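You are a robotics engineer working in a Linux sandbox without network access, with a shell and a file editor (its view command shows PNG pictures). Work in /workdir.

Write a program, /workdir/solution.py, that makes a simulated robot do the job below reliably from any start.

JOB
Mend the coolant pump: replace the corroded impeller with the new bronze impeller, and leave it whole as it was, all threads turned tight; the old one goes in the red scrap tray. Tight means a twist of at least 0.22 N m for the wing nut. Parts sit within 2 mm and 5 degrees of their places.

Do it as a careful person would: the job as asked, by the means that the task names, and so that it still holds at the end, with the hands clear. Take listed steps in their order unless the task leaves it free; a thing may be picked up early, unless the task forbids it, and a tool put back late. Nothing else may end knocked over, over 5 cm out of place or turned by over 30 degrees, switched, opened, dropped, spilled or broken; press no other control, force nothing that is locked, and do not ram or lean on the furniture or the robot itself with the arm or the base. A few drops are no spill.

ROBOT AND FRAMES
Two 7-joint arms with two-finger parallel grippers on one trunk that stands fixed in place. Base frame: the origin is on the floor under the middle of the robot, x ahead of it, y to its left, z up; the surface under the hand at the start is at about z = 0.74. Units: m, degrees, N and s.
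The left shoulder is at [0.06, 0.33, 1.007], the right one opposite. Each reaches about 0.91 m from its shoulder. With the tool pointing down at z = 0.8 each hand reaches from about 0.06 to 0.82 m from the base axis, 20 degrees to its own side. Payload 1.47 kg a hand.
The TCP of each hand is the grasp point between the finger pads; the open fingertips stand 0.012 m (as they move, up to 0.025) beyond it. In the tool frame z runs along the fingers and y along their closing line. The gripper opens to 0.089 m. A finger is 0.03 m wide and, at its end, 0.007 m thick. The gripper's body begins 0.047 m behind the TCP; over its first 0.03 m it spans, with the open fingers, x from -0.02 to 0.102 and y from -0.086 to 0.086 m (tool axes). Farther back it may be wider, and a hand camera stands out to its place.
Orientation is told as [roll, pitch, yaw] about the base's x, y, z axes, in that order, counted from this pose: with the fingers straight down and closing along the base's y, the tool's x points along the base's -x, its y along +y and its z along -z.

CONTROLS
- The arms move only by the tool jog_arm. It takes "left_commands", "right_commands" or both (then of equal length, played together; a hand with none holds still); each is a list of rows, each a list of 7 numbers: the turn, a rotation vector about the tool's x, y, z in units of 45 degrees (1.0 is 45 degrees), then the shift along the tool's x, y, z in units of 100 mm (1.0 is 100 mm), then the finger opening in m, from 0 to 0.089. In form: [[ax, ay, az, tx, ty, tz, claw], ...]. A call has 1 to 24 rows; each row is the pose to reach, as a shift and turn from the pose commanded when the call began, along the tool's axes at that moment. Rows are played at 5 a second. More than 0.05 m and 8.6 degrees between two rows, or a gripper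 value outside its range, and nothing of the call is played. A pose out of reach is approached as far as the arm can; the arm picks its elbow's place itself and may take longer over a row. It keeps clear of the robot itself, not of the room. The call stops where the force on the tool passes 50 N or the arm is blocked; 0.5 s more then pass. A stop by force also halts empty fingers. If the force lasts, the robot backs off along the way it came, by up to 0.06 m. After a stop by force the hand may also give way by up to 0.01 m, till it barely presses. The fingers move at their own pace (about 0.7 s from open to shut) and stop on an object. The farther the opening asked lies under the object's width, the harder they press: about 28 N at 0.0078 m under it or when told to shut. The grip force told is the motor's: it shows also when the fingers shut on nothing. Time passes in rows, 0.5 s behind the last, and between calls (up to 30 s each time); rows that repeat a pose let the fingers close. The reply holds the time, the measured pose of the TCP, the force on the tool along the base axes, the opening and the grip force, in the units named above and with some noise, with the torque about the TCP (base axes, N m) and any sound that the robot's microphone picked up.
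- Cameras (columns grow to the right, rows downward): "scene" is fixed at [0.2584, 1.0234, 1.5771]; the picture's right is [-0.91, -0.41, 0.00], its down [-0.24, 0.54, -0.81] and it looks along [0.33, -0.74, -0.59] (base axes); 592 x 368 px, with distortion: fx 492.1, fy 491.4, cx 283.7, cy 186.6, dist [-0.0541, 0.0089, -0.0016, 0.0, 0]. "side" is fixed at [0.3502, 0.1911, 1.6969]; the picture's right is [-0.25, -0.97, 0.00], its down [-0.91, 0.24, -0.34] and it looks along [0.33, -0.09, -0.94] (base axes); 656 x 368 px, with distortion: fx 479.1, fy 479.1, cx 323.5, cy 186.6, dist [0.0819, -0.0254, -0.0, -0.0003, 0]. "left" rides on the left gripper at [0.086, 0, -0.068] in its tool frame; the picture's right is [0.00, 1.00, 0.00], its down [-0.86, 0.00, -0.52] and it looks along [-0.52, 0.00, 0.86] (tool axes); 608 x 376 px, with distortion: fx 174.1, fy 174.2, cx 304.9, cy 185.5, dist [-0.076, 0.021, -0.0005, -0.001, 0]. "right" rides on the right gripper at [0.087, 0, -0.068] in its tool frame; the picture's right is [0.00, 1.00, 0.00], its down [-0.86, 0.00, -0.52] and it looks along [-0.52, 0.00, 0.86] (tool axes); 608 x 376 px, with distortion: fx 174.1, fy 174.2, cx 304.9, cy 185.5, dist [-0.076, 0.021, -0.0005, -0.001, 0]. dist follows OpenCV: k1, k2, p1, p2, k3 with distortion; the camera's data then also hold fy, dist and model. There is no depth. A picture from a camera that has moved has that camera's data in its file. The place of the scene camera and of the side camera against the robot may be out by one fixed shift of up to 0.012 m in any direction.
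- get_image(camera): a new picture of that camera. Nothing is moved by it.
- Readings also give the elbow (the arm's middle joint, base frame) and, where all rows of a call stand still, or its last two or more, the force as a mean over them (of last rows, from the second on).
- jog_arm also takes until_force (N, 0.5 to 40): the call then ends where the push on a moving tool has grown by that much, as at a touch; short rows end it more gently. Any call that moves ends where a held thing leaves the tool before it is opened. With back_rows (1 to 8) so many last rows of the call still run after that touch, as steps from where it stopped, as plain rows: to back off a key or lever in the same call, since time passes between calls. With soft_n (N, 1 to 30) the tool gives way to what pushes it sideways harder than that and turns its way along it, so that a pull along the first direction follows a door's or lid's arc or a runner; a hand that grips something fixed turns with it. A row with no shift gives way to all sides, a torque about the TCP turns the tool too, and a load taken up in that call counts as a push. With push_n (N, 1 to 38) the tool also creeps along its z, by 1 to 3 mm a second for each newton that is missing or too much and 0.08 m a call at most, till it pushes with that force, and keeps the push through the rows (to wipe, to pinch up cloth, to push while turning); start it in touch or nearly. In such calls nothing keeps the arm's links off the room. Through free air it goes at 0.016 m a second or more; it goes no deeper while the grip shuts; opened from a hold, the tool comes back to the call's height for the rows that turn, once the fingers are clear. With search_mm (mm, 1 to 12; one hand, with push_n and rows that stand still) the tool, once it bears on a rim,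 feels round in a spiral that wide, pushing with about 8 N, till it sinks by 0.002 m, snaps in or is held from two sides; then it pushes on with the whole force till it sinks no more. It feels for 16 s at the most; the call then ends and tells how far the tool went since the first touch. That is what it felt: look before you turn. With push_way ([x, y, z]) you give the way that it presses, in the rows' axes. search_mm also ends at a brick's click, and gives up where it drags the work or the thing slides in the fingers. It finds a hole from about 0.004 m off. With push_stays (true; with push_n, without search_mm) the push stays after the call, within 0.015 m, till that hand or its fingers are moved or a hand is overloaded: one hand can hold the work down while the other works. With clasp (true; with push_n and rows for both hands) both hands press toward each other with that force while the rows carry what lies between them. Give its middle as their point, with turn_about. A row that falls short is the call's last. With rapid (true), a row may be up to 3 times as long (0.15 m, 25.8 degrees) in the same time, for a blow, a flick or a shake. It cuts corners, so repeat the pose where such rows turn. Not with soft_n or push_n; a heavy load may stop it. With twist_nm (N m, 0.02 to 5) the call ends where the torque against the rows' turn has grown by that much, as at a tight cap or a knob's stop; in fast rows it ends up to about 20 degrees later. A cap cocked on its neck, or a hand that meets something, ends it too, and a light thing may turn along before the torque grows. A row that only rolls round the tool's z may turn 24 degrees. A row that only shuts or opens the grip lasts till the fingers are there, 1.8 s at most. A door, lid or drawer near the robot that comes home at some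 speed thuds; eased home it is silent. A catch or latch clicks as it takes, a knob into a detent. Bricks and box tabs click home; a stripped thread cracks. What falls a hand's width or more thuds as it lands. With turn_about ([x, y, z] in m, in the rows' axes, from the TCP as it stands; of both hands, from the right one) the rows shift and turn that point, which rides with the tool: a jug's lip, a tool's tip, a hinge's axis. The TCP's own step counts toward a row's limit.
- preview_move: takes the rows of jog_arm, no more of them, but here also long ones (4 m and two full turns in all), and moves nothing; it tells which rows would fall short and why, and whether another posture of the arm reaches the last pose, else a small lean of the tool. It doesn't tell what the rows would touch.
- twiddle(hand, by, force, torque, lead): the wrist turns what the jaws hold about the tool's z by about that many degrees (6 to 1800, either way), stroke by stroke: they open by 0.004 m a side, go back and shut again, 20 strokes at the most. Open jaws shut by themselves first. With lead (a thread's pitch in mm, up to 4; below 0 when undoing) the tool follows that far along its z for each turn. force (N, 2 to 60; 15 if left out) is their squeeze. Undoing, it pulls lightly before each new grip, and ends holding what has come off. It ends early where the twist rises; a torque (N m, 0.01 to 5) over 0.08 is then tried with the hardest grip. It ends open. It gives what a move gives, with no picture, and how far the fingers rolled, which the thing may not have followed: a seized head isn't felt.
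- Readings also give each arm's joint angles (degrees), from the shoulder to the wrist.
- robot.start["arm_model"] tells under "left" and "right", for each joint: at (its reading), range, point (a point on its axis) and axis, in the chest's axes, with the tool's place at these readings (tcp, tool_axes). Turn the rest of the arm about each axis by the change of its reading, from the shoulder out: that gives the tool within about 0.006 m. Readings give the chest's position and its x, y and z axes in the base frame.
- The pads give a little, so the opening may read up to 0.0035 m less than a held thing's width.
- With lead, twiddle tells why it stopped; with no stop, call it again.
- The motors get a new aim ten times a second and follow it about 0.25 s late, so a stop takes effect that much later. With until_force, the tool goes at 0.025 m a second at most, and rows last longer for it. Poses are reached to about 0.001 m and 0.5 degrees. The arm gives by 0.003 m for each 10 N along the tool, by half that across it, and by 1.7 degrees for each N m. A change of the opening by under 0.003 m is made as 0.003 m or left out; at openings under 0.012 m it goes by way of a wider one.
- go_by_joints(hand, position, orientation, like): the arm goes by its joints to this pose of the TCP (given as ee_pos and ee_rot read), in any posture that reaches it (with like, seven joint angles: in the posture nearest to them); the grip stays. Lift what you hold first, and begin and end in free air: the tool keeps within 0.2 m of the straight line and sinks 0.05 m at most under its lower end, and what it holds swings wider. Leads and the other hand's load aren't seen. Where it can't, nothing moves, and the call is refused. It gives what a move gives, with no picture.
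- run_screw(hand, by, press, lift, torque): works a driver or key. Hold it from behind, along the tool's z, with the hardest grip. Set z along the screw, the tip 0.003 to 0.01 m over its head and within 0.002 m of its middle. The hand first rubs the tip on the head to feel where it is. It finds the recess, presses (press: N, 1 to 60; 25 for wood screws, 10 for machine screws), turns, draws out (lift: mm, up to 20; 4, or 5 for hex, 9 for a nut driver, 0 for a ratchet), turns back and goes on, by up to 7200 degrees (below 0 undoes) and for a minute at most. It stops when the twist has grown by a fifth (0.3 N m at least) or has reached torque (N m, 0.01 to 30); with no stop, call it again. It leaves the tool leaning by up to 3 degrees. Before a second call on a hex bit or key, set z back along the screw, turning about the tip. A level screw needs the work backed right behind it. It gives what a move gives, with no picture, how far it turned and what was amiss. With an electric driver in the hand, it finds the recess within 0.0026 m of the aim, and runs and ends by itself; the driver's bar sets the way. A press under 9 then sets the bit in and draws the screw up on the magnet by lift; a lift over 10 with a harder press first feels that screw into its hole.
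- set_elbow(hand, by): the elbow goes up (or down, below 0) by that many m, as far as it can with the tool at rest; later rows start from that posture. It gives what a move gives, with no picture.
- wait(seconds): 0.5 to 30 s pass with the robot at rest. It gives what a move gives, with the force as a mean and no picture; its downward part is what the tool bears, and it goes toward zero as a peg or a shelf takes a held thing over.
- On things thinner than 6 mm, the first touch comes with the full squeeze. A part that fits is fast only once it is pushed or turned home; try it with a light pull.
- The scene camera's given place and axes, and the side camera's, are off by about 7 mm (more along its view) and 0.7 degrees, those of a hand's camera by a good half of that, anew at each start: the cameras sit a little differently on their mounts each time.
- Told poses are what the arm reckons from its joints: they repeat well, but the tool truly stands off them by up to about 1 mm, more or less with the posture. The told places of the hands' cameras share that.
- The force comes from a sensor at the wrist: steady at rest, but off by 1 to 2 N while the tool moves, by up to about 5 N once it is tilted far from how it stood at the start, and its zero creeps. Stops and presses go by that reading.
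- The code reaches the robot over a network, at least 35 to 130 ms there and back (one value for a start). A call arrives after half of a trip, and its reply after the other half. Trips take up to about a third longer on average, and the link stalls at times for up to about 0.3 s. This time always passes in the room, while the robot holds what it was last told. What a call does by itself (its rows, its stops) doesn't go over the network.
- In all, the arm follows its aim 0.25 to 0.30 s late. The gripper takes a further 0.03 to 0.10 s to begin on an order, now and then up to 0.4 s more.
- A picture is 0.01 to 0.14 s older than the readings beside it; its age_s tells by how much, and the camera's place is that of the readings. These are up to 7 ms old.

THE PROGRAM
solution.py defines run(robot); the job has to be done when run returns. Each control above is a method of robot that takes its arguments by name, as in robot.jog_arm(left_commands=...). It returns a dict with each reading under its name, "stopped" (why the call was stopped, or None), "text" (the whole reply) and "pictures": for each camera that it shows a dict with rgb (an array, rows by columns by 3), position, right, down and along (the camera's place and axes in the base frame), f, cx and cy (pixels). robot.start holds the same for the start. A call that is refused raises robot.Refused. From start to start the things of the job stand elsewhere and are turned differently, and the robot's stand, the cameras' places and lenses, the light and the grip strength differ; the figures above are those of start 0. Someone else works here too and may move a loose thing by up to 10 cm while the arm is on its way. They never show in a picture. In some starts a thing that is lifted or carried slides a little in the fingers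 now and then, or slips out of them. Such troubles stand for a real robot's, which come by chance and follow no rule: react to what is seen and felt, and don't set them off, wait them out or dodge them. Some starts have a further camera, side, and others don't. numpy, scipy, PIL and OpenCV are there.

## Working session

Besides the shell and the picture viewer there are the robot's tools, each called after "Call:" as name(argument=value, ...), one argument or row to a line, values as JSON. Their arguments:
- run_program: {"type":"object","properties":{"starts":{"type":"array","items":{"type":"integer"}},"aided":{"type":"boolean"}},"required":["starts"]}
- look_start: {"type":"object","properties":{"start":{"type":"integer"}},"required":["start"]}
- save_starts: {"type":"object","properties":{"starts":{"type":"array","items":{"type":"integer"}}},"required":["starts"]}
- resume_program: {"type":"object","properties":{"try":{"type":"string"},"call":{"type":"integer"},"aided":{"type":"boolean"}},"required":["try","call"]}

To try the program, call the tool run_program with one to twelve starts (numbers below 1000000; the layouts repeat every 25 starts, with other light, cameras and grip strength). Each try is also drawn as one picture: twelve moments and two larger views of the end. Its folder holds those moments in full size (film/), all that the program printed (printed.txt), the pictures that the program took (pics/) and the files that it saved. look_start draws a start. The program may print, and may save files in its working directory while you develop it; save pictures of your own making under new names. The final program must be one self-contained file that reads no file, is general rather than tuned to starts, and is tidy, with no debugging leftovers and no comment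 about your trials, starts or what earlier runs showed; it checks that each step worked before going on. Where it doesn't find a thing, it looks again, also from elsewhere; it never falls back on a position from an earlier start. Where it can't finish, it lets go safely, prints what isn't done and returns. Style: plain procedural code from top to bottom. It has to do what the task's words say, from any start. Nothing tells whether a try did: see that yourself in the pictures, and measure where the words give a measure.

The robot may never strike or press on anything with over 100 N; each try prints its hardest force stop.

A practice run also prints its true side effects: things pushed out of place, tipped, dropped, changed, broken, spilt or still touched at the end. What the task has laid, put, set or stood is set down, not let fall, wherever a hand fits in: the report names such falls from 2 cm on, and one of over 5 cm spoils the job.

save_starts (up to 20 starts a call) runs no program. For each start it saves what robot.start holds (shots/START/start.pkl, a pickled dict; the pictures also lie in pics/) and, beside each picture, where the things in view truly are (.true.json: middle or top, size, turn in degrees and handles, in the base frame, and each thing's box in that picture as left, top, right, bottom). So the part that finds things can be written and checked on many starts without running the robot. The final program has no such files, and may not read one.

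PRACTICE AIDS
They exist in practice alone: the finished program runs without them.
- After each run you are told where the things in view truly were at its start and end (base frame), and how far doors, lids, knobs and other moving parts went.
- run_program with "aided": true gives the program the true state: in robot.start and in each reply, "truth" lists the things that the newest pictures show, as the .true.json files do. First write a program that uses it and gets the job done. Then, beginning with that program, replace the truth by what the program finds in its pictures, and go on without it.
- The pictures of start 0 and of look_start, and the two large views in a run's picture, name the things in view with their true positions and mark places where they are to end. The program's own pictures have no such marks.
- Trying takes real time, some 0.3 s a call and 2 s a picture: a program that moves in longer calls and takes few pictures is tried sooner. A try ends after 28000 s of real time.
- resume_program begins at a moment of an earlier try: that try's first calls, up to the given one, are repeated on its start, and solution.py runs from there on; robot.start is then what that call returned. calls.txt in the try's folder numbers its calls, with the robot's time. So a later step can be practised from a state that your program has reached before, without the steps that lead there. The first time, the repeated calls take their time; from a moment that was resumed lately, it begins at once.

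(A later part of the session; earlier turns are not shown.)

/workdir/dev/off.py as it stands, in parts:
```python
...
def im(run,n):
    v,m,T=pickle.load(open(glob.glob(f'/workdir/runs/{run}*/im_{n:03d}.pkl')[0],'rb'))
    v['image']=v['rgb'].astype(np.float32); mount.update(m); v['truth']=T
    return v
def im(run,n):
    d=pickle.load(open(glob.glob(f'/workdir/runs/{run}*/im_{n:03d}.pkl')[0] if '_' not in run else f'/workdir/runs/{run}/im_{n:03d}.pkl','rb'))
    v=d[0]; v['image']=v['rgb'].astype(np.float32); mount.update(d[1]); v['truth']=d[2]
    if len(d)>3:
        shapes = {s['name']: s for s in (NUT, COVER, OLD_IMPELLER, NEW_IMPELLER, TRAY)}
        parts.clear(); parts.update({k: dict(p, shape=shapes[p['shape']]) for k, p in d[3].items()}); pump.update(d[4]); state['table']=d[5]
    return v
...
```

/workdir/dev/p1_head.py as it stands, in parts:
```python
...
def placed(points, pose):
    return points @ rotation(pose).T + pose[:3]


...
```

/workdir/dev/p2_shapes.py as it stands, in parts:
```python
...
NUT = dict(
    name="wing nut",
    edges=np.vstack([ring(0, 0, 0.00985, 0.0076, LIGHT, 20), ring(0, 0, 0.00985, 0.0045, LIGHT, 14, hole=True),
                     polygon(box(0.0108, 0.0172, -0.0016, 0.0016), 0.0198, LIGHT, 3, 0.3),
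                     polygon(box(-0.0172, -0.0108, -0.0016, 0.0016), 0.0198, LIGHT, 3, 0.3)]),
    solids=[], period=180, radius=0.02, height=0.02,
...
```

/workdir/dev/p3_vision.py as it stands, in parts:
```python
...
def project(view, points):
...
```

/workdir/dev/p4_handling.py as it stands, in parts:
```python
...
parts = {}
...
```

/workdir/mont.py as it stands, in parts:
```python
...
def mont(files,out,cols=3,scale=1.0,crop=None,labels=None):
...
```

```bash
cd /workdir && for s in 21 27 33 34 36 38 39 40 41 43 45 26; do echo "== $s: $(grep ' spin -' runs/021_start$s/log.txt | sed -E 's/.*spin (-[0-9]+) .*-> (True|False) turned (-?[0-9]+) wing (-?[0-9]+) \[\(\[[0-9.]+, ([-0-9.]+), ([0-9.]+)\], (-?[0-9.]+), ([0-9]+).*/\1 \2 \3 z\6 t\8;/' | tr '\n' ' ')"; done
```

```text
== 21: -1980 False -1980 z0.822 t0; -720 True -233 z0.822 t0; -1980 False -1980 z0.822 t0; -720 True -180 z0.822 t0; -1980 False -1980 z0.822 t0; -720 True -199 z0.822 t0; 
== 27: -1980 False -1980 z0.822 t0; -720 True -234 z0.822 t0; -1980 False -1980 z0.822 t0; -720 True -218 z0.822 t0; -1980 False -1980 z0.822 t0; -720 True -201 z0.822 t0; 
== 33: -1980 False -1980 z0.822 t0; -720 True -220 z0.822 t0; -1980 False -1980 z0.822 t0; -720 True -199 z0.822 t0; -1980 False -1980 z0.822 t0; -720 True -200 z0.822 t0; 
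== 34: -1980 False -1980 z0.822 t0; -720 True -249 z0.822 t0; -1980 False -1980 z0.822 t0; -720 True -168 z0.822 t0; -1980 False -1980 z0.822 t0; -720 True -204 z0.822 t0; 
== 36: -1980 False -1980 z0.822 t0; -720 True -277 z0.821 t0; -1980 True -947 z0.826 t0; -1980 True -1128 z0.825 t0; -1980 True -1219 z0.825 t0; -1980 True -1351 z0.825 t0; -1980 True -1491 z0.824 t0; -1980 True -1453 z0.824 t0; -1980 True -1579 z0.824 t0; -1980 True -1650 z0.824 t0; -1980 True -1531 z0.824 t0; -1980 False -1980 z0.822 t0; -720 True -150 z0.822 t0; -1980 False -1980 z0.822 t0; -720 True -168 z0.822 t0; 
== 38: -1980 False -1980 z0.822 t0; -720 True -246 z0.822 t0; -1980 False -1980 z0.822 t0; -720 True -112 z0.822 t0; -1980 False -1980 z0.822 t0; -720 True -172 z0.822 t0; 
== 39: -1980 False -1980 z0.822 t0; -720 True -269 z0.821 t0; -1980 True -1077 z0.826 t0; -1980 True -1125 z0.825 t0; -1980 True -1318 z0.825 t0; -1980 True -1678 z0.823 t0; -1980 False -1980 z0.822 t0; -720 True -154 z0.822 t0; -1980 False -1980 z0.822 t0; -720 True -170 z0.822 t0; 
== 40: -1980 False -1980 z0.822 t0; -720 True -241 z0.822 t0; -1980 False -1980 z0.822 t0; -720 True -158 z0.822 t0; -1980 False -1980 z0.822 t0; -720 True -189 z0.822 t0; 
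== 41: -1980 False -1980 z0.822 t0; -720 True -280 z0.821 t0; -1980 True -900 z0.826 t0; -1980 True -900 z0.826 t0; -1980 True -900 z0.826 t0; -1980 True -952 z0.826 t0; -1980 True -1136 z0.825 t0; -1980 True -1080 z0.826 t0; 
== 43: -1980 False -1980 z0.822 t0; -720 True -271 z0.822 t0; -1980 True -1314 z0.825 t0; -1980 True -1359 z0.825 t0; -1980 True -1406 z0.824 t0; -1980 True -1311 z0.825 t0; -1980 True -1583 z0.824 t0; -1980 False -1980 z0.822 t0; -720 True -180 z0.822 t0; -1980 False -1980 z0.822 t0; -720 True -201 z0.822 t0; 
== 45: -1980 False -1980 z0.822 t0; -720 True -282 z0.821 t0; -1980 True -1624 z0.824 t0; -1980 True -1307 z0.825 t0; -1980 True -1325 z0.825 t0; -1980 True -1662 z0.824 t0; -1980 True -1326 z0.825 t0; -1980 True -1651 z0.824 t0; 
== 26: -1980 False -1980 z0.75 t0; -720 False -720 z0.75 t0; 
```

```bash
cd /workdir && awk '/STEP refit_nut/{c++} c>=1' runs/021_start26/log.txt | cut -c1-330 | head -60; grep -n -B8 -A22 RECOVER runs/021_start27/log.txt | cut -c1-300 | head -60
```

```text
 479.1 #229 STEP refit_nut
 479.1 #229   plan wing nut [492.3 131.8 740.5|2533.4 -0.0 0.1] ('left', '[492.3 131.8 744.0|13.4 -0.0 0.1]', '[726.2 131.3 822.6|19.8 0.0 0.0]') cpu 0.0
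 483.1 #233    look 21 left
 483.1 #233      fit wing nut [492.7 132.4 739.6|2535.7 -0.0 0.1] d [0.4 0.6 0. ] q 0.88 
 483.1 #233   located wing nut True [492.7 132.4 739.6|2535.7 -0.0 0.1] [([0.492, 0.131, 0.75], -164.0, 0)]
 486.8 #236   fingers 0.000 l [492.7 133.2 743.0|15.9 -0.2 0.2] F [-0.4, -0.1, 0.0] T [0.0, -0.05, 0.02] o 0.0158 27.8
 494.6 #243    look 22 left
 494.6 #243      fit wing nut [730.9 131.6 830.4|2540.1 -3.9 -3.0] d [ 4.6  0.5 -2.9] q 0.58 
 494.6 #243   grip [-0.3 -0.0 -3.4|2519.8 0.1 -0.1] -> [4.2 -1.1 -6.2|2520.1 -4.4 -1.8] [([0.726, 0.13, 0.844], -160.0, 1)]
 498.2 #245   lower True sank 8.3 l [722.9 130.3 827.7|19.5 3.3 3.3] F [-0.7, 0.0, 0.7] T [0.01, -0.07, 0.02] o 0.0158 28.1
 499.4 #246   fingers 0.046 l [722.8 130.4 827.6|19.5 3.3 3.3] F [-0.7, 0.0, -0.2] T [0.01, -0.07, 0.02] o 0.0459 0.1
 501.0 #247   released wing nut [726.8 131.1 821.3|2539.7 -0.2 0.1] [([0.769, 0.212, 0.75], 51.0, 0)]
 575.4 #266   fingers 0.046 l [725.9 131.1 816.9|184.5 0.1 0.0] F [-0.2, 0.1, 0.1] T [-0.02, -0.01, 0.01] o 0.0459 0.2
 575.4 #266   spin -1980 (0.3,) -> False turned -1980 wing 20 [([0.769, 0.212, 0.75], 51.0, 0)]
 575.4 #266       l [725.9 131.1 816.9|184.5 0.1 0.0] F [-0.2, 0.1, 0.1] T [-0.02, -0.01, 0.01] o 0.0459 0.2
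 601.5 #273   fingers 0.046 l [726.3 131.3 816.6|184.5 0.1 -0.1] F [-0.1, 0.0, 0.1] T [0.0, 0.01, 0.01] o 0.0459 0.2
 601.5 #273   spin -720 (0.1,) -> False turned -720 wing 20 [([0.769, 0.212, 0.75], 51.0, 0)]
 601.5 #273       l [726.3 131.3 816.6|184.5 0.1 -0.1] F [-0.1, 0.0, 0.1] T [0.0, 0.01, 0.01] o 0.0459 0.2
 601.5 #273 RECOVER NoneType: None [('bronze impeller', [0.66, 0.13, 0.797], 0), ('pump cover', [0.671, 0.131, 0.824], 0), ('wing nut', [0.769, 0.212, 0.75], 0), ('wing nut', [0.511, 0.21, 0.75], 0), ('wing nut', [0.537, 0.291, 0.75], 0), ('corroded impeller', [0.592, -0.033, 0.758], 0), ('red scrap tray', [0.589, -0.033, 0.755]
 602.6 #274   fingers 0.058 l [726.3 131.3 816.6|184.5 0.1 -0.1] F [-0.1, 0.0, 0.1] T [0.0, 0.0, 0.02] o 0.0581 0.0
 607.5 #279    look 23 left
 610.2 #282    look 24 left
 612.9 #285    look 25 left
 612.9 #285      fit wing nut [725.9 131.2 810.5|10.3 0.1 -0.0] d [-0.3 -0.1 -1.1] q 0.26 
 612.9 #285      fit wing nut [726.0 131.3 814.2|12.0 0.0 -0.0] d [-0.2  0.1 -1.2] q 0.29 
 612.9 #285      fit wing nut [726.2 131.0 819.2|6.8 0.0 0.0] d [ 0.  -0.2  0.1] q 0.22 
 612.9 #285 RECOVER NoneType: None [('bronze impeller', [0.66, 0.13, 0.797], 0), ('pump cover', [0.671, 0.131, 0.824], 0), ('wing nut', [0.769, 0.212, 0.75], 0), ('wing nut', [0.511, 0.21, 0.75], 0), ('wing nut', [0.537, 0.291, 0.75], 0), ('corroded impeller', [0.592, -0.033, 0.758], 0), ('red scrap tray', [0.589, -0.033, 0.755]
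 616.9 #288    look 26 left
 619.5 #291    look 27 left
 622.2 #294    look 28 left
 622.2 #294      fit wing nut [725.2 128.5 817.2|11.8 -12.0 -2.0] d [-1.  -2.7 -1.9] q 0.25 
 622.2 #294      fit wing nut [726.4 134.9 826.1|9.9 15.6 1.9] d [0.2 3.6 3. ] q 0.21 
 622.2 #294      fit wing nut [728.5 111.9 736.2|91.2 20.2 -12.9] d [ 3.3 -1.4 -3.4] q 0.23 
 622.2 #294      fit wing nut [705.5 143.7 745.0|-43.3 -1.5 -7.2] d [ 1.4 -0.6 -2.6] q 0.29 
 622.2 #294      fit wing nut [729.7 129.5 805.0|-28.2 -4.5 -5.4] d [ 0.5 -0.7  1.4] q 0.32 
 622.2 #294      fit wing nut [724.9 130.6 811.5|-75.9 -10.5 -5.8] d [ 2.8 -2.6 -0.2] q 0.33 
 622.2 #294      fit wing nut [720.1 134.2 825.1|63.4 -10.4 -5.4] d [-0.1 -2.1  0.5] q 0.24 
 626.6 #296    look 29 left
 626.6 #296      fit wing nut [715.0 116.9 739.6|-51.4 0.0 0.0] d [-1.2  1.7 -0. ] q 0.38 
 626.6 #296      fit wing nut [808.0 33.5 739.6|-45.7 0.0 0.0] d [-0.  -2.5  0. ] q 0.41 
 626.6 #296      fit wing nut [637.2 42.0 739.6|-18.0 -0.0 0.0] d [-0.8  3.  -0. ] q 0.24 
 626.6 #296      fit wing nut [799.9 121.9 739.6|-53.9 0.0 0.0] d [ 0.9 -0.1 -0. ] q 0.55 
 626.6 #296   located wing nut False [799.9 121.9 739.6|-53.9 0.0 0.0] [([0.769, 0.212, 0.75], 51.0, 0)]
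 626.6 #296   FOUND wing nut [799.9 121.9 739.6|-53.9 0.0 0.0] True [([0.769, 0.212, 0.75], 51.0, 0)]
 626.6 #296   plan wing nut [799.9 121.9 739.6|-53.9 0.0 0.0] ('left', '[799.9 121.9 747.2|126.1 -12.9 -9.4]', '[726.2 131.3 826.7|89.8 -16.0 0.1]') cpu 0.0
 631.2 #300    look 30 left
 631.2 #300      fit wing nut [816.2 138.2 739.6|-72.9 0.0 0.0] d [ 0.4  0.2 -0. ] q 0.28 
 631.2 #300      fit wing nut [827.7 -25.1 739.6|-2.7 0.0 -0.0] d [-0.3  1.9 -0. ] q 0.16 
 631.2 #300      fit wing nut [839.6 49.7 739.6|14.3 0.0 0.0] d [-0.4  0.7  0. ] q 0.22 
 631.2 #300      fit wing nut [866.5 24.5 739.6|-17.8 0.0 -0.0] d [ 1.5 -1.5 -0. ] q 0.21 
 631.2 #300      fit wing nut [928.0 82.0 739.6|16.1 0.0 0.0] d [0. 0. 0.] q 0.00 
 635.5 #304    look 31 left
 635.5 #304      fit wing nut [812.7 120.7 739.6|-49.8 -0.0 -0.0] d [ 0.9  0.7 -0. ] q 0.41 
 635.5 #304      fit wing nut [690.3 198.5 739.6|-40.5 -0.0 -0.0] d [-1.7  2.5  0. ] q 0.19 
 635.5 #304      fit wing nut [917.6 25.3 739.6|-34.5 -0.0 0.0] d [ 1.6 -1.7  0. ] q 0.33 
 635.5 #304      fit wing nut [812.5 59.7 739.6|-50.9 0.0 -0.0] d [ 0.5 -0.3  0. ] q 0.31 
 635.5 #304      fit wing nut [740.1 154.9 739.6|-44.2 -0.0 0.0] d [ 1.1  0.9 -0. ] q 0.33 
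 638.5 #307    look 32 left
 638.5 #307      fit wing nut [816.6 137.7 739.6|-70.6 0.0 0.0] d [ 0.7 -0.3  0. ] q 0.52 
 638.5 #307      fit wing nut [817.8 -20.9 739.6|-116.6 0.0 -0.0] d [-1.2 -0.9  0. ] q 0.33 
62- 369.2 #143   grip [-0.4 0.0 -3.7|2340.1 0.1 0.1] -> [-0.4 0.0 -3.7|2340.1 0.1 0.1] [([0.509, 0.12, 0.785], 177.0, 0)]
63- 373.9 #145   lower True sank 7.6 r [508.5 120.1 743.8|-4.2 -0.1 0.0] F [0.5, -0.3, 0.2] T [0.08, 0.07, 0.0] o 0.016 28.2
64- 375.1 #146   fingers 0.046 r [508.5 120.0 743.8|-4.2 -0.2 0.0] F [0.2, -0.5, -0.2] T [0.09, 0.05, 0.0] o 0.0459 0.0
65- 376.7 #147   released wing nut [508.1 120.1 740.1|2335.9 0.0 0.1] [([0.509, 0.12, 0.75], 177.0, 0)]
66- 376.7 #147 STEP park
67- 376.7 #147   plan cover [609.6 -19.5 803.7|-0.1 0.0 0.0] ('right', '[609.6 -19.5 819.7|-0.5 0.0 0.0]', '[508.0 -212.0 755.7|-20.5 0.0 0.0]') cpu 0.1
68- 387.5 #154   fingers 0.000 r [609.3 -19.7 819.7|-0.5 -0.0 -0.1] F [-0.2, -0.3, -0.2] T [0.21, -0.07, -0.01] o 0.044 28.4
69- 387.5 #155    !! jog_arm ['stopped in row 8 (right hand): the held thing left the tool; the commanded pose is now the measured one']
70: 389.9 #155 RECOVER NoneType: None [('bronze impeller', [0.612, 0.16, 0.754], 0), ('pump cover', [0.622, -0.019, 0.824], 0), ('wing nut', [0.463, -0.096, 0.75], 0), ('wing nut', [0.448, 0.028, 0.75], 0), ('wing nut', [0.509, 0.12, 0.75], 0), ('corroded impeller', [0.61, -0.02, 0.797], 0), ('red s
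71- 392.1 #157   fingers 0.046 r [608.7 -19.7 843.2|-0.5 0.2 -0.0] F [0.1, -0.2, -0.3] T [0.05, 0.02, 0.0] o 0.0459 0.1
72- 396.7 #163    look 12 right
73- 399.4 #166    look 13 right
74- 402.9 #169    look 14 right
75- 402.9 #169      fit cover [609.6 -19.3 803.4|-0.1 0.2 -0.1] d [-0.   0.1 -0.3] q 0.85 
76- 402.9 #169      fit cover [609.6 -19.3 803.4|-0.1 0.2 -0.1] d [-0.   0.1 -4.3] q 0.85 
77- 402.9 #169      fit cover [609.6 -19.3 803.4|-0.1 0.2 -0.1] d [-0.   0.1 -8.3] q 0.85 
78- 402.9 #169      fit cover [609.1 -20.0 816.4|3.4 -0.0 2.9] d [-0.5 -0.5  0.7] q 0.19 
79- 402.9 #169      fit cover [609.2 -19.2 819.7|4.8 -0.1 -0.1] d [-0.3  0.3 -0. ] q 0.19 
80- 402.9 #169      fit cover [609.2 -19.2 819.7|4.8 -0.1 -0.1] d [-0.4  0.3 -4. ] q 0.18 
81- 402.9 #169      fit cover [579.2 10.7 734.6|26.9 -0.8 1.5] d [-0.2  0.2 -5.1] q 0.18 
82- 402.9 #169      fit cover [586.4 -35.3 746.9|17.2 -2.2 -0.8] d [ 0.9 -0.8 -0.8] q 0.17 
83- 402.9 #169      fit cover [609.6 -19.3 803.4|-0.1 0.2 -0.1] d [ 0.1  0.2 -0.3] q 0.85 
84- 402.9 #169      fit cover [609.6 -19.3 803.4|-0.1 0.2 -0.1] d [-2.9  0.2 -8.3] q 0.85 
85- 402.9 #169      fit cover [615.2 -37.8 824.8|-0.5 -0.8 -2.1] d [-0.3 -0.3  0.1] q 0.16 
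86- 402.9 #169   FOUND cover [609.6 -19.3 803.4|-0.1 0.2 -0.1] False [([0.622, -0.02, 0.824], -90.0, 0)]
87- 402.9 #169   plan cover [609.6 -19.3 803.4|-0.1 0.2 -0.1] ('right', '[609.5 -19.4 819.4|-0.5 0.2 -0.1]', '[508.0 -212.0 755.7|-20.5 0.0 0.0]') cpu 0.1
88- 417.3 #175   fingers 0.000 r [609.7 -19.7 819.4|-0.6 0.2 -0.0] F [-0.3, -0.7, -0.2] T [0.17, -0.01, 0.01] o 0.044 27.7
89- 424.7 #181    look 15 right
90- 424.7 #181      fit cover [508.1 -211.5 774.8|-20.0 0.0 0.3] d [0.2 0.1 0.1] q 0.82 
91- 424.7 #181   grip [-0.1 0.0 -16.0|0.5 -0.0 -0.1] -> [-0.1 0.0 -16.0|0.5 -0.0 -0.1] [([0.519, -0.216, 0.795], -110.0, 0)]
92- 429.5 #183   lower True sank 8.5 r [508.2 -212.3 755.2|-20.4 0.2 0.0] F [-0.2, -0.2, -2.7] T [0.03, -0.01, 0.0] o 0.044 27.8
--
203- 882.3 #420   fingers 0.000 r [675.8 -19.4 817.4|-67.7 -0.1 -0.0] F [0.5, -0.2, -0.1] T [0.07, -0.05, 0.0] o 0.016 28.1
204- 886.7 #424   fingers 0.046 r [675.9 -19.6 817.5|-87.6 0.0 -0.1] F [-0.4, -0.5, -0.4] T [0.07, -0.04, -0.01] o 0.0465 0.0
205- 886.7 #424 STEP tighten
206- 893.6 #430   fingers 0.000 r [576.6 37.8 816.4|-56.7 -0.1 -0.1] F [-1.1, -1.0, -0.3] T [0.04, 0.01, -0.01] o 0.016 27.1
207- 898.7 #435   fingers 0.046 r [576.9 37.9 816.6|-80.3 0.1 0.2] F [-0.2, -0.4, -0.6] T [0.06, -0.02, 0.0] o 0.0465 0.1
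208- 898.7 #435 STEP tighten
209- 907.2 #441   fingers 0.000 r [577.0 -77.0 816.6|-141.9 0.0 -0.2] F [1.1, -1.9, -0.2] T [-0.04, -0.11, -0.03] o 0.016 28.0
210- 912.6 #446   fingers 0.046 r [576.9 -76.1 817.0|-165.7 -0.0 0.1] F [-0.3, -0.2, -0.3] T [0.05, -0.01, 0.0] o 0.0465 0.1
211: 912.6 #446 RECOVER NoneType: None [('bronze impeller', [0.61, -0.02, 0.797], 0), ('pump cover', [0.622, -0.02, 0.824], 0), ('wing nut', [0.676, -0.02, 0.822], 0), ('wing nut', [0.577, 0.037, 0.822], 0), ('wing nut', [0.577, -0.077, 0.822], 0), ('corroded impeller', [0.711, -0.245, 0.758], 0), (
212- 913.6 #447   fingers 0.058 r [576.9 -76.2 817.0|-165.7 -0.1 0.1] F [-0.5, -0.4, -0.4] T [0.07, -0.03, 0.0] o 0.0585 0.1
```

```bash
cd /workdir && for s in 21 27 33 34 36 38 39 40 41 43 45 26; do echo "== $s"; grep ' grip ' runs/021_start$s/log.txt | head -10 | sed -E 's/^ *[0-9.]+ #[0-9]+ +grip //' | python3 -c "
import sys,re
for l in sys.stdin:
    a,b=[list(map(float,re.split('[ |]',x))) for x in re.findall(r'\[([-0-9. |]+)\]',l)[:2]]
    t=re.search(r'\], [-0-9.]+, (\d+)\)',l)
    print('d(%.1f %.1f %.1f|%.0f %.0f %.0f)t%s'%(*[y-x for x,y in zip(a,b)],t and t.group(1)),end=' ')
print()"; done; grep -h "located.*False" runs/021_*/log.txt | cut -c1-200
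```

```text
== 21
d(0.0 0.0 0.0|0 0 0)t0 d(-1.8 0.4 0.1|2 -2 0)t0 d(0.0 0.0 0.0|0 0 0)t0 d(-0.2 0.4 -4.5|0 0 0)t0 d(-0.9 0.1 -2.5|3 -0 -0)t0 d(-0.8 0.7 0.8|1 0 -0)t0 d(-0.2 0.6 -0.4|2 -0 -0)t0 d(0.0 0.0 0.0|0 0 0)t0 d(0.0 0.0 0.0|0 0 0)t0 d(0.0 0.0 0.0|0 0 0)t0 
== 27
d(-1.9 0.2 1.1|2 0 0)t0 d(0.0 0.0 0.0|0 0 0)t0 d(0.0 0.0 0.0|0 0 0)t0 d(0.0 0.0 0.0|0 0 0)t0 d(0.8 0.2 -0.1|0 0 -0)t0 d(-0.4 0.5 0.9|1 0 -0)t0 d(-0.1 0.5 0.0|0 -0 0)t0 d(0.0 0.0 0.0|0 0 0)t0 d(0.0 0.0 0.0|0 0 0)t0 d(1.4 1.3 -0.5|-0 2 0)t0 
== 33
d(1.5 1.3 -0.6|1 3 -1)t0 d(1.9 1.2 -1.4|3 2 -1)t0 d(0.0 0.0 0.0|0 0 0)t0 d(-0.2 0.1 -0.4|-0 -0 0)t0 d(-0.2 0.4 0.5|1 1 -1)t0 d(-0.9 0.5 0.6|1 1 0)t0 d(0.0 0.5 0.5|-0 -0 -0)t0 d(2.8 0.7 -1.6|1 -1 -0)t1 d(0.0 0.0 0.0|0 0 0)t1 d(0.0 0.0 0.0|0 0 0)t1 
== 34
d(-1.9 -1.3 1.4|5 -3 0)t0 d(-1.3 -1.0 0.7|3 -3 0)t0 d(-1.5 -0.5 0.8|2 -1 1)t0 d(0.3 -0.4 -0.6|-0 0 0)t0 d(-0.5 0.2 1.1|1 -0 -1)t0 d(0.0 -0.3 1.1|1 0 -0)t0 d(0.2 -0.4 -0.1|0 0 0)t0 d(0.0 0.0 0.0|0 0 0)t0 d(0.0 0.0 0.0|0 0 0)t0 d(0.0 0.0 0.0|0 0 0)t0 
== 36
d(0.0 0.0 0.0|0 0 0)t0 d(0.0 0.0 0.0|0 0 0)t0 d(0.0 0.0 0.0|0 0 0)t0 d(0.5 0.8 -0.3|-0 -0 0)t0 d(-0.1 0.3 1.3|1 0 -0)t0 d(-0.6 0.8 1.1|1 0 -0)t0 d(-0.1 0.5 0.1|-0 -0 0)t0 d(0.9 -0.7 -0.2|-0 -4 0)t0 d(0.0 0.0 0.0|0 0 0)t0 d(0.0 0.0 0.0|0 0 0)t0 
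== 38
d(0.0 0.0 0.0|0 0 0)t0 d(0.0 0.0 0.0|0 0 0)t0 d(0.0 0.0 0.0|0 0 0)t0 d(0.2 -0.5 -0.4|-0 0 0)t0 d(-0.1 -0.3 1.0|1 -0 -0)t0 d(-0.7 -0.1 1.4|1 0 -0)t0 d(-0.1 -0.2 -0.7|0 0 0)t0 d(0.0 0.0 0.0|0 0 0)t0 d(0.0 0.0 0.0|0 0 0)t0 d(0.0 0.0 0.0|0 0 0)t1 
== 39
d(2.1 -0.4 -1.1|2 -1 -0)t0 d(0.0 0.0 0.0|0 0 0)t0 d(0.0 0.0 0.0|0 0 0)t0 d(0.0 0.0 0.0|0 0 0)t0 d(-0.8 0.5 -0.6|0 0 -0)t0 d(-1.1 -0.2 0.8|-0 0 1)t0 d(-0.1 -0.1 -0.4|0 -0 0)t1 d(0.0 0.0 0.0|0 0 0)t0 d(0.0 0.0 0.0|0 0 0)t2 d(0.0 0.0 0.0|0 0 0)t0 
== 40
d(0.0 0.0 0.0|0 0 0)t0 d(2.2 0.4 -1.3|3 2 0)t0 d(0.0 0.0 0.0|0 0 0)t0 d(-0.2 -0.6 0.3|-0 -0 -0)t0 d(0.3 -0.6 1.1|0 0 -0)t0 d(-0.6 0.1 0.7|1 0 -0)t0 d(-0.3 -0.4 0.9|1 1 -0)t0 d(1.0 -0.4 0.2|-0 0 -1)t0 d(0.0 0.0 0.0|0 0 0)t0 d(0.0 0.0 0.0|0 0 0)t0 
== 41
d(0.0 0.0 0.0|0 0 0)t0 d(0.0 0.0 0.0|0 0 0)t0 d(0.0 0.0 0.0|0 0 0)t0 d(-0.2 0.3 -0.9|0 0 1)t0 d(0.4 0.4 0.2|0 -0 -0)t1 d(-1.0 -0.3 0.9|1 1 -0)t0 d(0.3 0.4 -0.1|0 0 0)t0 d(0.0 0.0 0.0|0 0 0)t1 d(0.0 0.0 0.0|0 0 0)t1 d(0.0 0.0 0.0|0 0 0)t1 
== 43
d(0.0 0.0 0.0|0 0 0)t0 d(0.0 0.0 0.0|0 0 0)t0 d(0.0 0.0 0.0|0 0 0)t0 d(0.5 -0.3 -0.2|0 0 0)t0 d(0.5 -0.3 0.6|1 0 -0)t0 d(-0.8 0.0 1.3|1 1 -0)t0 d(0.3 -0.4 0.7|0 0 -1)t0 d(2.7 -0.3 0.4|-4 3 -3)t0 d(0.0 0.0 0.0|0 0 0)t5 d(0.0 0.0 0.0|0 0 0)t1 
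== 45
d(0.0 0.0 0.0|0 0 0)t0 d(-1.0 0.3 1.3|3 0 0)t0 d(0.0 0.0 0.0|0 0 0)t0 d(0.9 0.7 -0.3|0 0 0)t0 d(1.2 0.0 0.1|1 -0 -0)t0 d(-0.4 0.5 0.9|1 1 -0)t0 d(0.1 0.3 -0.3|0 0 0)t0 d(0.0 0.0 0.0|0 0 0)t0 d(0.0 0.0 0.0|0 0 0)t0 d(0.0 0.0 0.0|0 0 0)t0 
== 26
d(0.0 0.0 0.0|0 0 0)t0 d(1.4 1.2 -0.7|3 3 0)t0 d(0.0 0.0 0.0|0 0 0)t0 d(0.2 -0.1 -0.2|-0 0 -0)t0 d(0.6 1.0 0.8|0 1 -1)t0 d(-0.7 0.3 0.8|1 1 -1)t0 d(-0.1 -0.1 0.5|0 0 0)t0 d(4.5 -1.1 -2.8|0 -4 -2)t1 
 626.6 #296   located wing nut False [799.9 121.9 739.6|-53.9 0.0 0.0] [([0.769, 0.212, 0.75], 51.0, 0)]
 641.7 #310   located wing nut False [815.6 104.4 739.7|-117.8 -0.0 0.0] [([0.769, 0.212, 0.75], 51.0, 0)]
 708.6 #318   located wing nut False [440.1 15.5 739.0|2345.1 0.0 0.0] [([0.44, 0.016, 0.75], -175.0, 0)]
```

```bash
cd /workdir/dev && cat /workdir/mont.py; cat > t.py <<'EOF'
exec(open('off.py').read())
import re
ims=[]
for s in (26,36,43,33,21,34):
    run='021_start%d'%s
    log=open(f'/workdir/runs/{run}/log.txt').read().split('\n')
    ns=[int(log[i-2].split()[-2]) for i,l in enumerate(log) if ' grip ' in l and 'wing nut' in log[i-1]]
    for n in ns[1:2]+ns[3:6]:
        v=im(run,n); 
        p=[p for p in parts.values() if p['shape'] is NUT and 'in_hand' in p]
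        c=project(v,placed(np.array([[0,0,0.008]]),v['hand']))[0].astype(int)
        ims.append(cv2.resize(v['rgb'][c[1]-30:c[1]+30,c[0]-30:c[0]+30],None,fx=5,fy=5,interpolation=cv2.INTER_CUBIC))
mont(ims,6)
EOF
python3 -W ignore t.py
```

```text
import sys
from PIL import Image, ImageDraw
def mont(files,out,cols=3,scale=1.0,crop=None,labels=None):
    ims=[Image.open(f).convert('RGB') if isinstance(f,str) else Image.fromarray(f) for f in files]
    if crop: ims=[i.crop(crop) for i in ims]
    if scale!=1: ims=[i.resize((int(i.width*scale),int(i.height*scale)),Image.BICUBIC) for i in ims]
    w=max(i.width for i in ims);h=max(i.height for i in ims)
    rows=(len(ims)+cols-1)//cols
    M=Image.new('RGB',(w*cols,h*rows))
    for k,i in enumerate(ims):
        M.paste(i,((k%cols)*w,(k//cols)*h))
        ImageDraw.Draw(M).text(((k%cols)*w+3,(k//cols)*h+3),labels[k] if labels else (files[k][-30:] if isinstance(files[k],str) else str(k)),fill=(255,255,0))
    M.save(out)Traceback (most recent call last):
    format = EXTENSION[ext]
             ~~~~~~~~~^^^^^
KeyError: ''

The above exception was the direct cause of the following exception:

Traceback (most recent call last):
  File "/workdir/dev/t.py", line 13, in <module>
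    mont(ims,6)
    ~~~~^^^^^^^
  File "/workdir/mont.py", line 13, in mont
    M.save(out)
    ~~~~~~^^^^^
ValueError: unknown file extension: 
```

```bash
cd /workdir/dev && sed -i "s#^mont(ims,6)#mont(ims,'/workdir/v/a.png',5)#" t.py && python3 -W ignore t.py
```

```text
(no output)
```

View /workdir/v/a.png

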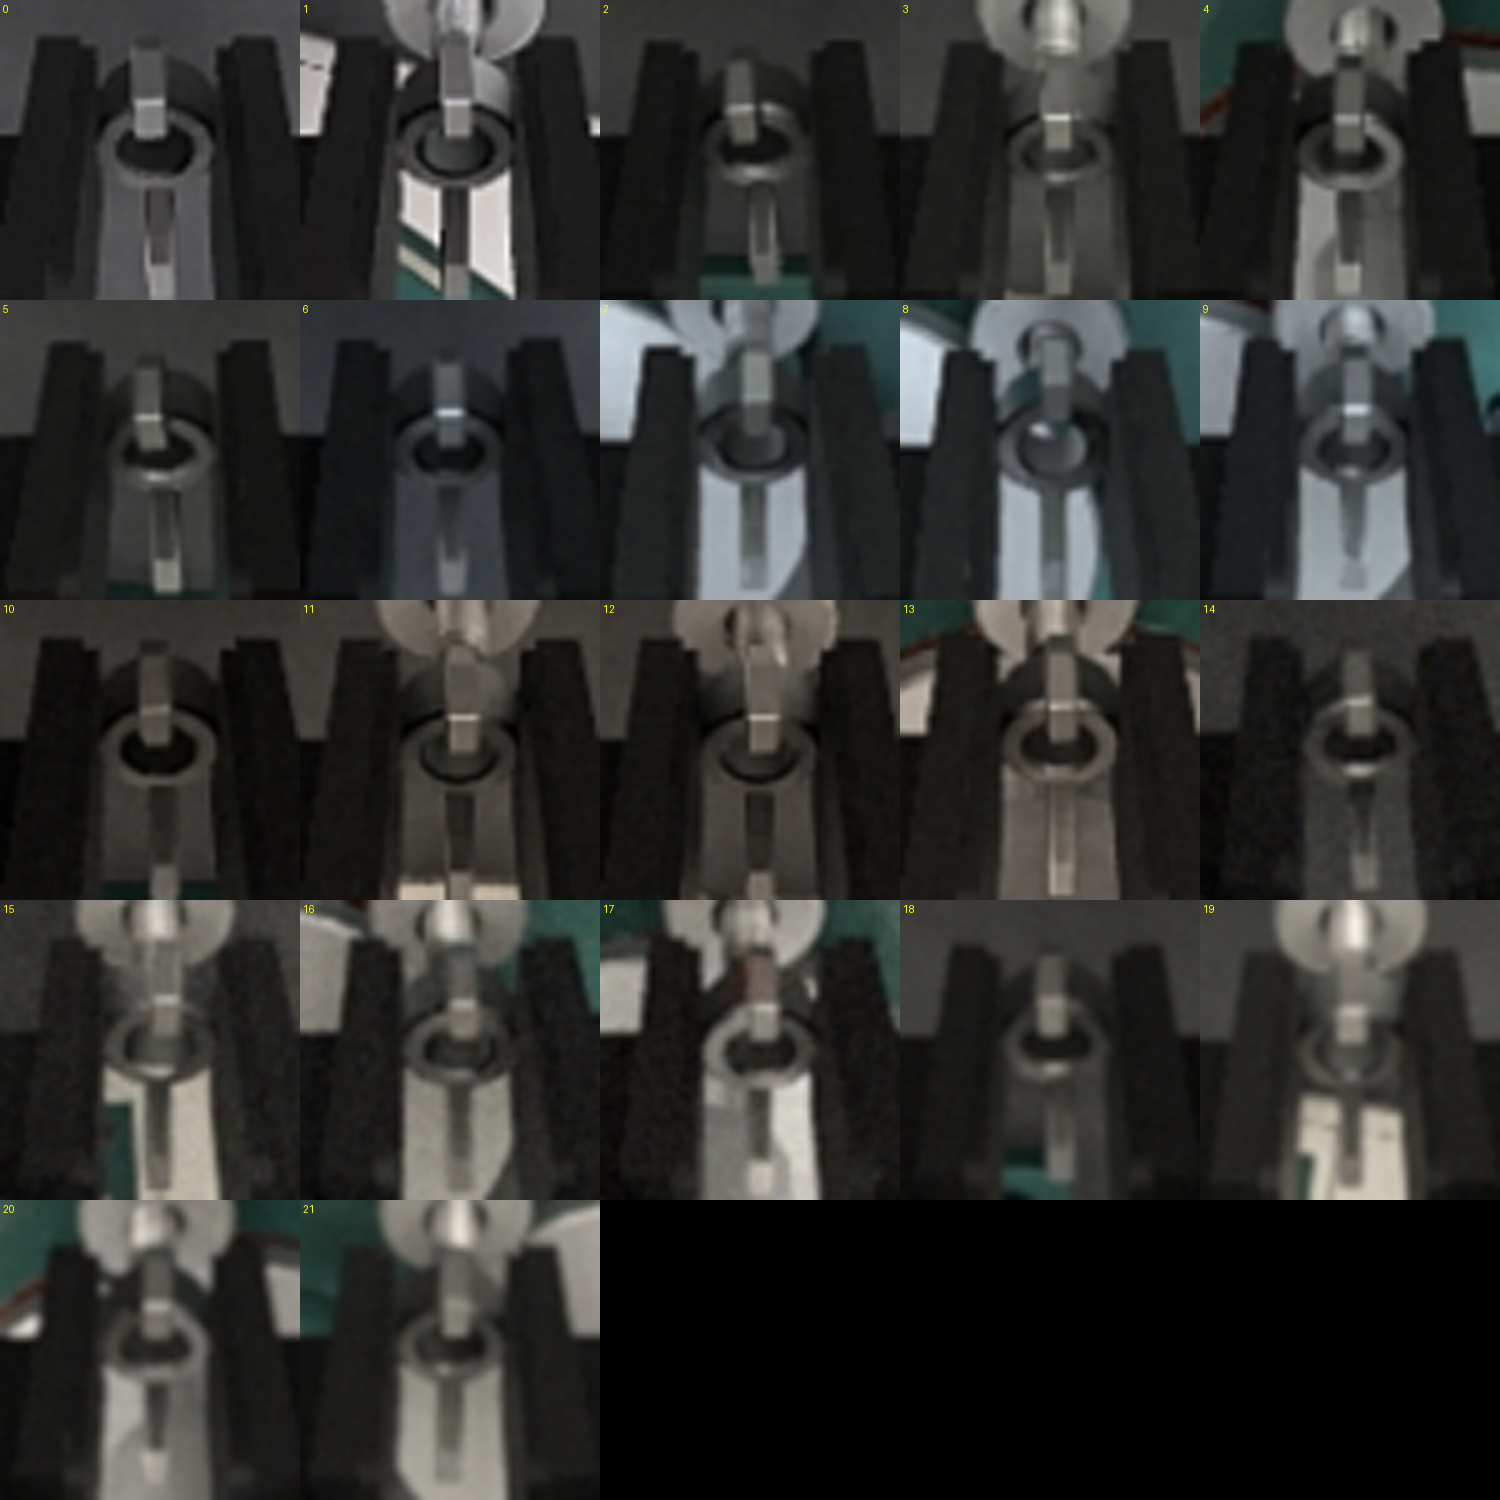

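```bash
cd /workdir && for s in 21 27 33 34 36 38 39 40 41 43 45 26; do echo "== $s"; awk '/STEP fit_into_pump/{c=1} /STEP refit/{c=0} c' runs/021_start$s/log.txt | grep "lower\|released\|  fit" | sed -E 's/^ *[0-9.]+ #[0-9]+ +//' | grep -v "^fit.*q 0.[0-3]" | cut -c1-110 | grep -v "cover" | head -6; done; sed -n '/STEP park/,/STEP fit_into/p' runs/021_start21/log.txt | cut -c1-220
```

```text
== 21
fit bronze impeller [475.1 14.3 739.1|10.9 -0.0 0.2] d [-0.8 -0.4  0.1] q 0.88 
fit bronze impeller [609.9 -20.4 818.4|0.2 0.3 -0.2] d [-0.7  0.7  0.8] q 0.76 
lower True sank 32.5 r [611.0 -21.4 797.4|-2.5 -0.3 0.2] F [-0.1, -0.1, -2.3] T [0.01, 0.01, 0.01] o 0.0239 27
released bronze impeller [610.2 -20.8 782.5|-0.8 -0.0 0.2] [([0.61, -0.02, 0.797], -31.0, 0)]
fit bronze impeller [611.4 -21.1 781.6|-1.5 0.0 -0.2] d [ 0.5 -0.1 -0.4] q 0.79 
lower True sank 26.6 r [611.3 -21.9 818.7|-11.0 0.2 0.2] F [-0.1, -0.1, -2.1] T [-0.04, -0.01, 0.02] o 0.0433 
== 27
fit bronze impeller [613.4 160.3 740.4|-14.0 0.0 0.1] d [-1.  -1.1  0.7] q 0.91 
fit bronze impeller [610.0 -19.2 820.2|1.0 0.3 0.1] d [-0.6  0.3  1. ] q 0.87 
lower True sank 31.8 l [611.5 -19.8 799.1|26.3 -0.1 0.0] F [0.2, 0.4, -2.1] T [-0.06, 0.04, 0.03] o 0.0241 27.
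released bronze impeller [610.4 -19.8 784.3|0.5 -0.1 -0.0] [([0.61, -0.02, 0.797], -30.0, 0)]
fit bronze impeller [611.8 -19.5 782.5|-0.7 -0.2 0.2] d [ 1.1  0.4 -0.6] q 0.83 
lower True sank 26.6 r [610.7 -20.6 819.2|-5.8 0.1 -0.2] F [-0.3, -0.5, -2.5] T [0.12, 0.01, 0.02] o 0.0437 28
== 33
fit bronze impeller [423.5 230.2 740.7|-1.7 -0.1 0.1] d [-0.8  0.4  0.7] q 0.85 
fit bronze impeller [609.1 80.5 819.8|0.7 0.3 0.3] d [-1.   0.2  0.6] q 0.80 
lower True sank 31.6 l [611.1 80.1 799.7|15.1 -0.4 -0.6] F [-0.2, -0.5, -2.4] T [0.09, -0.02, 0.02] o 0.023 28
released bronze impeller [610.3 80.3 784.4|-0.3 0.1 -0.1] [([0.61, 0.08, 0.797], 30.0, 0)]
fit bronze impeller [611.3 80.6 783.5|-1.1 -0.0 0.1] d [0.6 0.4 0.5] q 0.80 
lower True sank 25.4 l [611.1 79.7 820.1|12.7 -0.0 0.1] F [-0.3, 0.2, -1.8] T [-0.03, -0.03, 0.01] o 0.0429 27
== 34
fit bronze impeller [590.9 204.0 740.4|15.1 -0.1 0.2] d [ 0.1 -1.   0.2] q 0.89 
fit bronze impeller [610.5 29.4 820.1|0.6 0.3 -0.2] d [ 0.  -0.3  1.1] q 0.79 
lower True sank 31.7 l [611.0 30.1 799.0|11.1 -0.3 0.4] F [-0.3, -0.1, -1.9] T [0.01, -0.08, 0.0] o 0.0233 27.
released bronze impeller [610.4 29.6 784.5|0.1 -0.0 0.3] [([0.61, 0.03, 0.797], -91.0, 0)]
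fit bronze impeller [611.3 29.6 783.2|-1.2 -0.0 -0.4] d [ 0.5 -0.  -0. ] q 0.79 
lower True sank 26.2 l [611.3 30.2 819.7|5.0 -0.2 0.3] F [-0.7, -0.2, -1.6] T [0.01, -0.1, 0.0] o 0.0437 28.1
== 36
fit bronze impeller [708.6 233.4 740.4|23.2 -0.1 0.2] d [ 0.1 -0.2  0.5] q 0.87 
fit bronze impeller [607.7 81.4 819.9|1.3 0.6 0.1] d [-0.7  0.7  1.1] q 0.78 
lower True sank 31.3 l [609.4 80.4 799.6|7.6 -0.3 0.1] F [0.2, -0.6, -2.3] T [0.04, -0.01, 0.0] o 0.0237 28.2
released bronze impeller [608.7 81.0 784.6|0.3 0.1 0.2] [([0.61, 0.08, 0.797], 29.0, 0)]
fit bronze impeller [609.4 80.9 783.0|-1.0 0.1 0.4] d [0.3 0.3 0.1] q 0.79 
lower True sank 25.9 l [609.3 80.1 820.1|7.9 0.3 -0.1] F [0.3, 0.4, -2.2] T [-0.07, 0.07, -0.01] o 0.0436 28.0
== 38
fit bronze impeller [630.8 233.7 739.5|21.3 -0.1 0.2] d [-0.8  0.1  0.5] q 0.86 
fit bronze impeller [609.4 29.1 819.1|1.7 0.6 -0.3] d [-0.6 -0.2  1.4] q 0.77 
lower True sank 31.0 l [610.1 30.0 798.4|8.2 -0.6 0.0] F [-1.1, -0.6, -3.2] T [0.01, -0.02, 0.02] o 0.0236 27.
released bronze impeller [609.5 29.7 784.0|0.3 0.0 0.0] [([0.61, 0.03, 0.797], 88.0, 0)]
fit bronze impeller [610.8 29.1 782.1|-1.6 0.1 0.1] d [ 0.6 -0.3  0.1] q 0.77 
lower True sank 26.3 l [610.2 29.9 818.8|4.7 0.0 -0.1] F [-0.5, 0.3, -2.4] T [0.01, -0.05, 0.0] o 0.0436 28.0
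== 39
fit bronze impeller [763.9 210.6 740.1|-3.3 -0.1 0.1] d [-0.6  0.2  0.1] q 0.88 
fit bronze impeller [660.0 29.7 819.5|-0.1 -0.2 0.7] d [-1.  -0.7  0.8] q 0.81 
lower False sank 37.0 l [661.4 30.5 799.4|24.4 0.4 -0.7] F [-2.8, 1.7, 6.2] T [0.07, 0.16, -0.02] o 0.0235 28.
released bronze impeller [660.8 30.0 783.7|0.4 -0.0 0.1] [([0.66, 0.03, 0.797], 151.0, 0)]
fit bronze impeller [661.4 30.5 782.8|0.7 -0.1 -0.4] d [ 0.6  0.3 -0.2] q 0.82 
lower True sank 26.7 l [660.8 29.8 820.1|5.5 0.1 -0.5] F [0.0, 0.1, -0.8] T [-0.06, 0.03, -0.01] o 0.0437 28.3
== 40
fit bronze impeller [476.3 365.7 740.6|-8.9 -0.1 0.1] d [-1.2 -1.9  1. ] q 0.88 
fit bronze impeller [610.0 128.4 820.0|-58.5 0.5 -0.4] d [-0.2 -0.5  0.9] q 0.73 
lower True sank 31.0 l [609.7 129.2 799.3|12.5 -0.4 0.0] F [0.1, 0.6, -2.6] T [-0.03, 0.04, 0.01] o 0.0231 27.
released bronze impeller [609.5 128.6 784.6|-59.8 -0.0 -0.1] [([0.61, 0.13, 0.797], -151.0, 0)]
fit bronze impeller [610.7 128.7 783.0|-61.6 -0.0 0.0] d [ 0.6 -0.2  0.4] q 0.82 
lower True sank 25.5 l [609.9 128.7 819.5|10.1 -0.3 0.7] F [0.1, 0.6, -1.5] T [0.01, 0.01, 0.0] o 0.0432 28.2
== 41
fit bronze impeller [765.7 277.9 739.9|8.2 -0.1 0.1] d [ 0.1 -1.1  0.3] q 0.89 
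fit bronze impeller [608.6 -20.4 819.3|1.8 0.6 -0.1] d [-0.8 -0.6  0.8] q 0.81 
lower True sank 31.8 l [610.1 -19.4 799.2|16.4 -0.0 -0.3] F [-0.4, -0.5, -2.6] T [0.02, -0.03, 0.0] o 0.0233 2
released bronze impeller [609.4 -19.9 783.8|0.5 0.1 -0.2] [([0.61, -0.02, 0.797], 30.0, 0)]
fit bronze impeller [610.7 -19.5 782.7|0.5 0.1 -0.2] d [0.8 0.2 0.2] q 0.81 
lower True sank 26.8 r [609.7 -20.7 818.5|-0.7 -0.3 -0.5] F [-0.3, -0.3, -1.3] T [0.03, 0.04, 0.01] o 0.0439 2
== 43
fit bronze impeller [515.2 33.3 740.4|-0.1 0.1 0.1] d [ 0.4 -1.   0.4] q 0.86 
fit bronze impeller [658.9 -69.3 820.7|1.6 0.7 -0.5] d [-0.8  0.1  1.3] q 0.79 
lower True sank 30.9 r [660.6 -69.5 800.4|-12.2 -0.8 0.1] F [0.4, 0.6, -2.3] T [-0.01, 0.02, 0.02] o 0.0232 28
released bronze impeller [659.4 -69.4 785.1|0.4 0.1 -0.3] [([0.66, -0.07, 0.797], 151.0, 0)]
fit bronze impeller [659.9 -69.8 783.0|0.9 0.2 0.1] d [ 0.2 -0.5 -0. ] q 0.80 
lower True sank 25.5 r [659.3 -68.8 820.0|-9.0 0.3 1.0] F [0.2, 0.3, -2.1] T [-0.04, 0.04, 0.04] o 0.0432 27.5
== 45
fit bronze impeller [429.8 208.5 740.6|-19.3 -0.0 0.3] d [-0.9  0.2  0.7] q 0.90 
fit bronze impeller [608.1 81.1 819.5|0.8 0.7 0.3] d [-0.6  0.2  1. ] q 0.86 
lower True sank 31.2 l [608.8 79.8 799.9|30.1 -0.6 -0.1] F [-0.2, 0.4, -2.7] T [-0.04, -0.02, -0.01] o 0.0241 
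released bronze impeller [608.6 80.1 784.7|0.0 -0.1 0.2] [([0.61, 0.08, 0.797], -91.0, 0)]
fit bronze impeller [609.6 80.7 782.9|-1.2 -0.2 0.4] d [0.5 0.2 0. ] q 0.84 
lower True sank 26.4 l [608.8 79.7 819.8|10.8 -0.2 -0.0] F [-0.2, -0.1, -2.6] T [0.09, 0.02, 0.01] o 0.0432 24
== 26
fit bronze impeller [636.8 303.7 740.0|18.4 -0.2 0.2] d [0.9 0.3 0.4] q 0.85 
fit bronze impeller [659.4 131.9 819.6|0.6 0.9 -0.3] d [-0.7  0.1  0.8] q 0.69 
lower True sank 31.9 l [661.4 131.7 799.5|17.9 -0.9 0.4] F [-0.3, -0.2, -2.4] T [0.01, -0.03, 0.02] o 0.0231 2
released bronze impeller [660.0 131.4 783.7|-0.2 -0.0 0.1] [([0.66, 0.13, 0.797], -29.0, 0)]
fit bronze impeller [660.8 131.4 782.2|0.1 -0.0 0.3] d [ 0.7 -0.1 -0.4] q 0.88 
lower True sank 26.2 l [660.8 132.2 819.3|20.5 0.1 -0.1] F [-1.0, -0.3, -1.1] T [-0.05, -0.07, -0.01] o 0.0432
 371.8 #147 STEP park
 371.8 #147   plan cover [610.8 -21.0 803.0|-0.6 0.0 0.0] ('right', '[610.8 -21.0 819.0|-0.7 0.0 0.0]', '[436.0 -324.0 755.0|-30.7 0.0 0.0]') cpu 0.2
 381.1 #154   fingers 0.000 r [610.8 -21.3 819.2|-0.5 0.1 0.3] F [-0.9, -0.2, 1.0] T [-0.24, -0.03, -0.04] o 0.0441 28.0
 389.4 #160    look 12 right
 389.4 #160      fit cover [435.8 -323.6 769.9|-30.7 -0.2 0.1] d [ 0.1  0.5 -4.5] q 0.87 
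 389.4 #160   grip [0.2 0.0 -16.2|-0.1 -0.1 -0.3] -> [-0.0 0.4 -20.7|-0.1 -0.1 -0.3] [([0.445, -0.329, 0.791], -120.0, 0)]
 393.5 #162   lower True sank 8.2 r [435.6 -324.4 759.5|-30.6 0.0 0.2] F [-0.1, 0.0, -2.4] T [0.0, -0.02, 0.0] o 0.0441 27.0
 394.5 #163   fingers 0.068 r [435.7 -324.4 759.6|-30.7 0.0 0.2] F [-0.3, 0.1, 0.0] T [-0.02, -0.03, 0.01] o 0.0676 0.1
 395.4 #164   released cover [435.7 -324.0 738.8|-30.7 -0.2 0.1] [([0.446, -0.329, 0.76], -120.0, 0)]
 395.4 #164 STEP scrap_old_impeller
 395.4 #164   plan corroded impeller [610.8 -21.0 782.0|-0.6 0.0 0.0] ('right', '[610.8 -21.0 798.0|-0.7 0.0 0.0]', '[606.4 -245.2 759.0|-25.3 -0.0 -0.3]') cpu 0.2
 406.5 #172   fingers 0.000 r [610.9 -21.4 797.6|-0.7 0.3 -0.1] F [0.0, -0.7, 0.0] T [-0.02, -0.01, 0.0] o 0.0239 27.8
 415.2 #179    look 13 right
 415.2 #179      fit corroded impeller [605.5 -244.9 782.9|-22.0 -0.5 -0.2] d [-0.7  0.5 -2.5] q 0.56 
 415.2 #179   grip [-0.1 0.0 -15.6|0.1 -0.3 0.1] -> [-1.0 0.1 -18.1|3.5 -0.6 -0.1] [([0.606, -0.244, 0.797], -112.0, 0)]
 415.2 #179      fit scrap tray [610.4 -239.3 738.5|34.8 0.0 0.0] d [ 1.   0.3 -0.5] q 1.00 
 419.6 #181   lower True sank 6.4 r [611.4 -240.3 762.7|-28.6 0.6 -0.6] F [0.1, -0.2, -2.4] T [0.01, 0.03, 0.01] o 0.0239 27.6
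 420.6 #182   fingers 0.045 r [611.6 -240.3 762.9|-28.6 0.7 -0.6] F [0.0, -0.1, 0.0] T [0.01, 0.0, 0.01] o 0.0452 0.0
 421.4 #183   released corroded impeller [610.8 -239.5 744.6|-25.1 -0.0 -0.3] [([0.611, -0.238, 0.758], -115.0, 0)]
 422.9 #186    look 14 right
 422.9 #186      fit scrap tray [610.6 -239.5 738.3|34.8 -0.1 -0.1] d [ 0.2 -0.2 -0.7] q 1.00 
 422.9 #186   located scrap tray True [610.6 -239.5 738.3|34.8 -0.1 -0.1] [([0.61, -0.238, 0.755], -55.0, 0)]
 422.9 #186 STEP fit_into_pump
```

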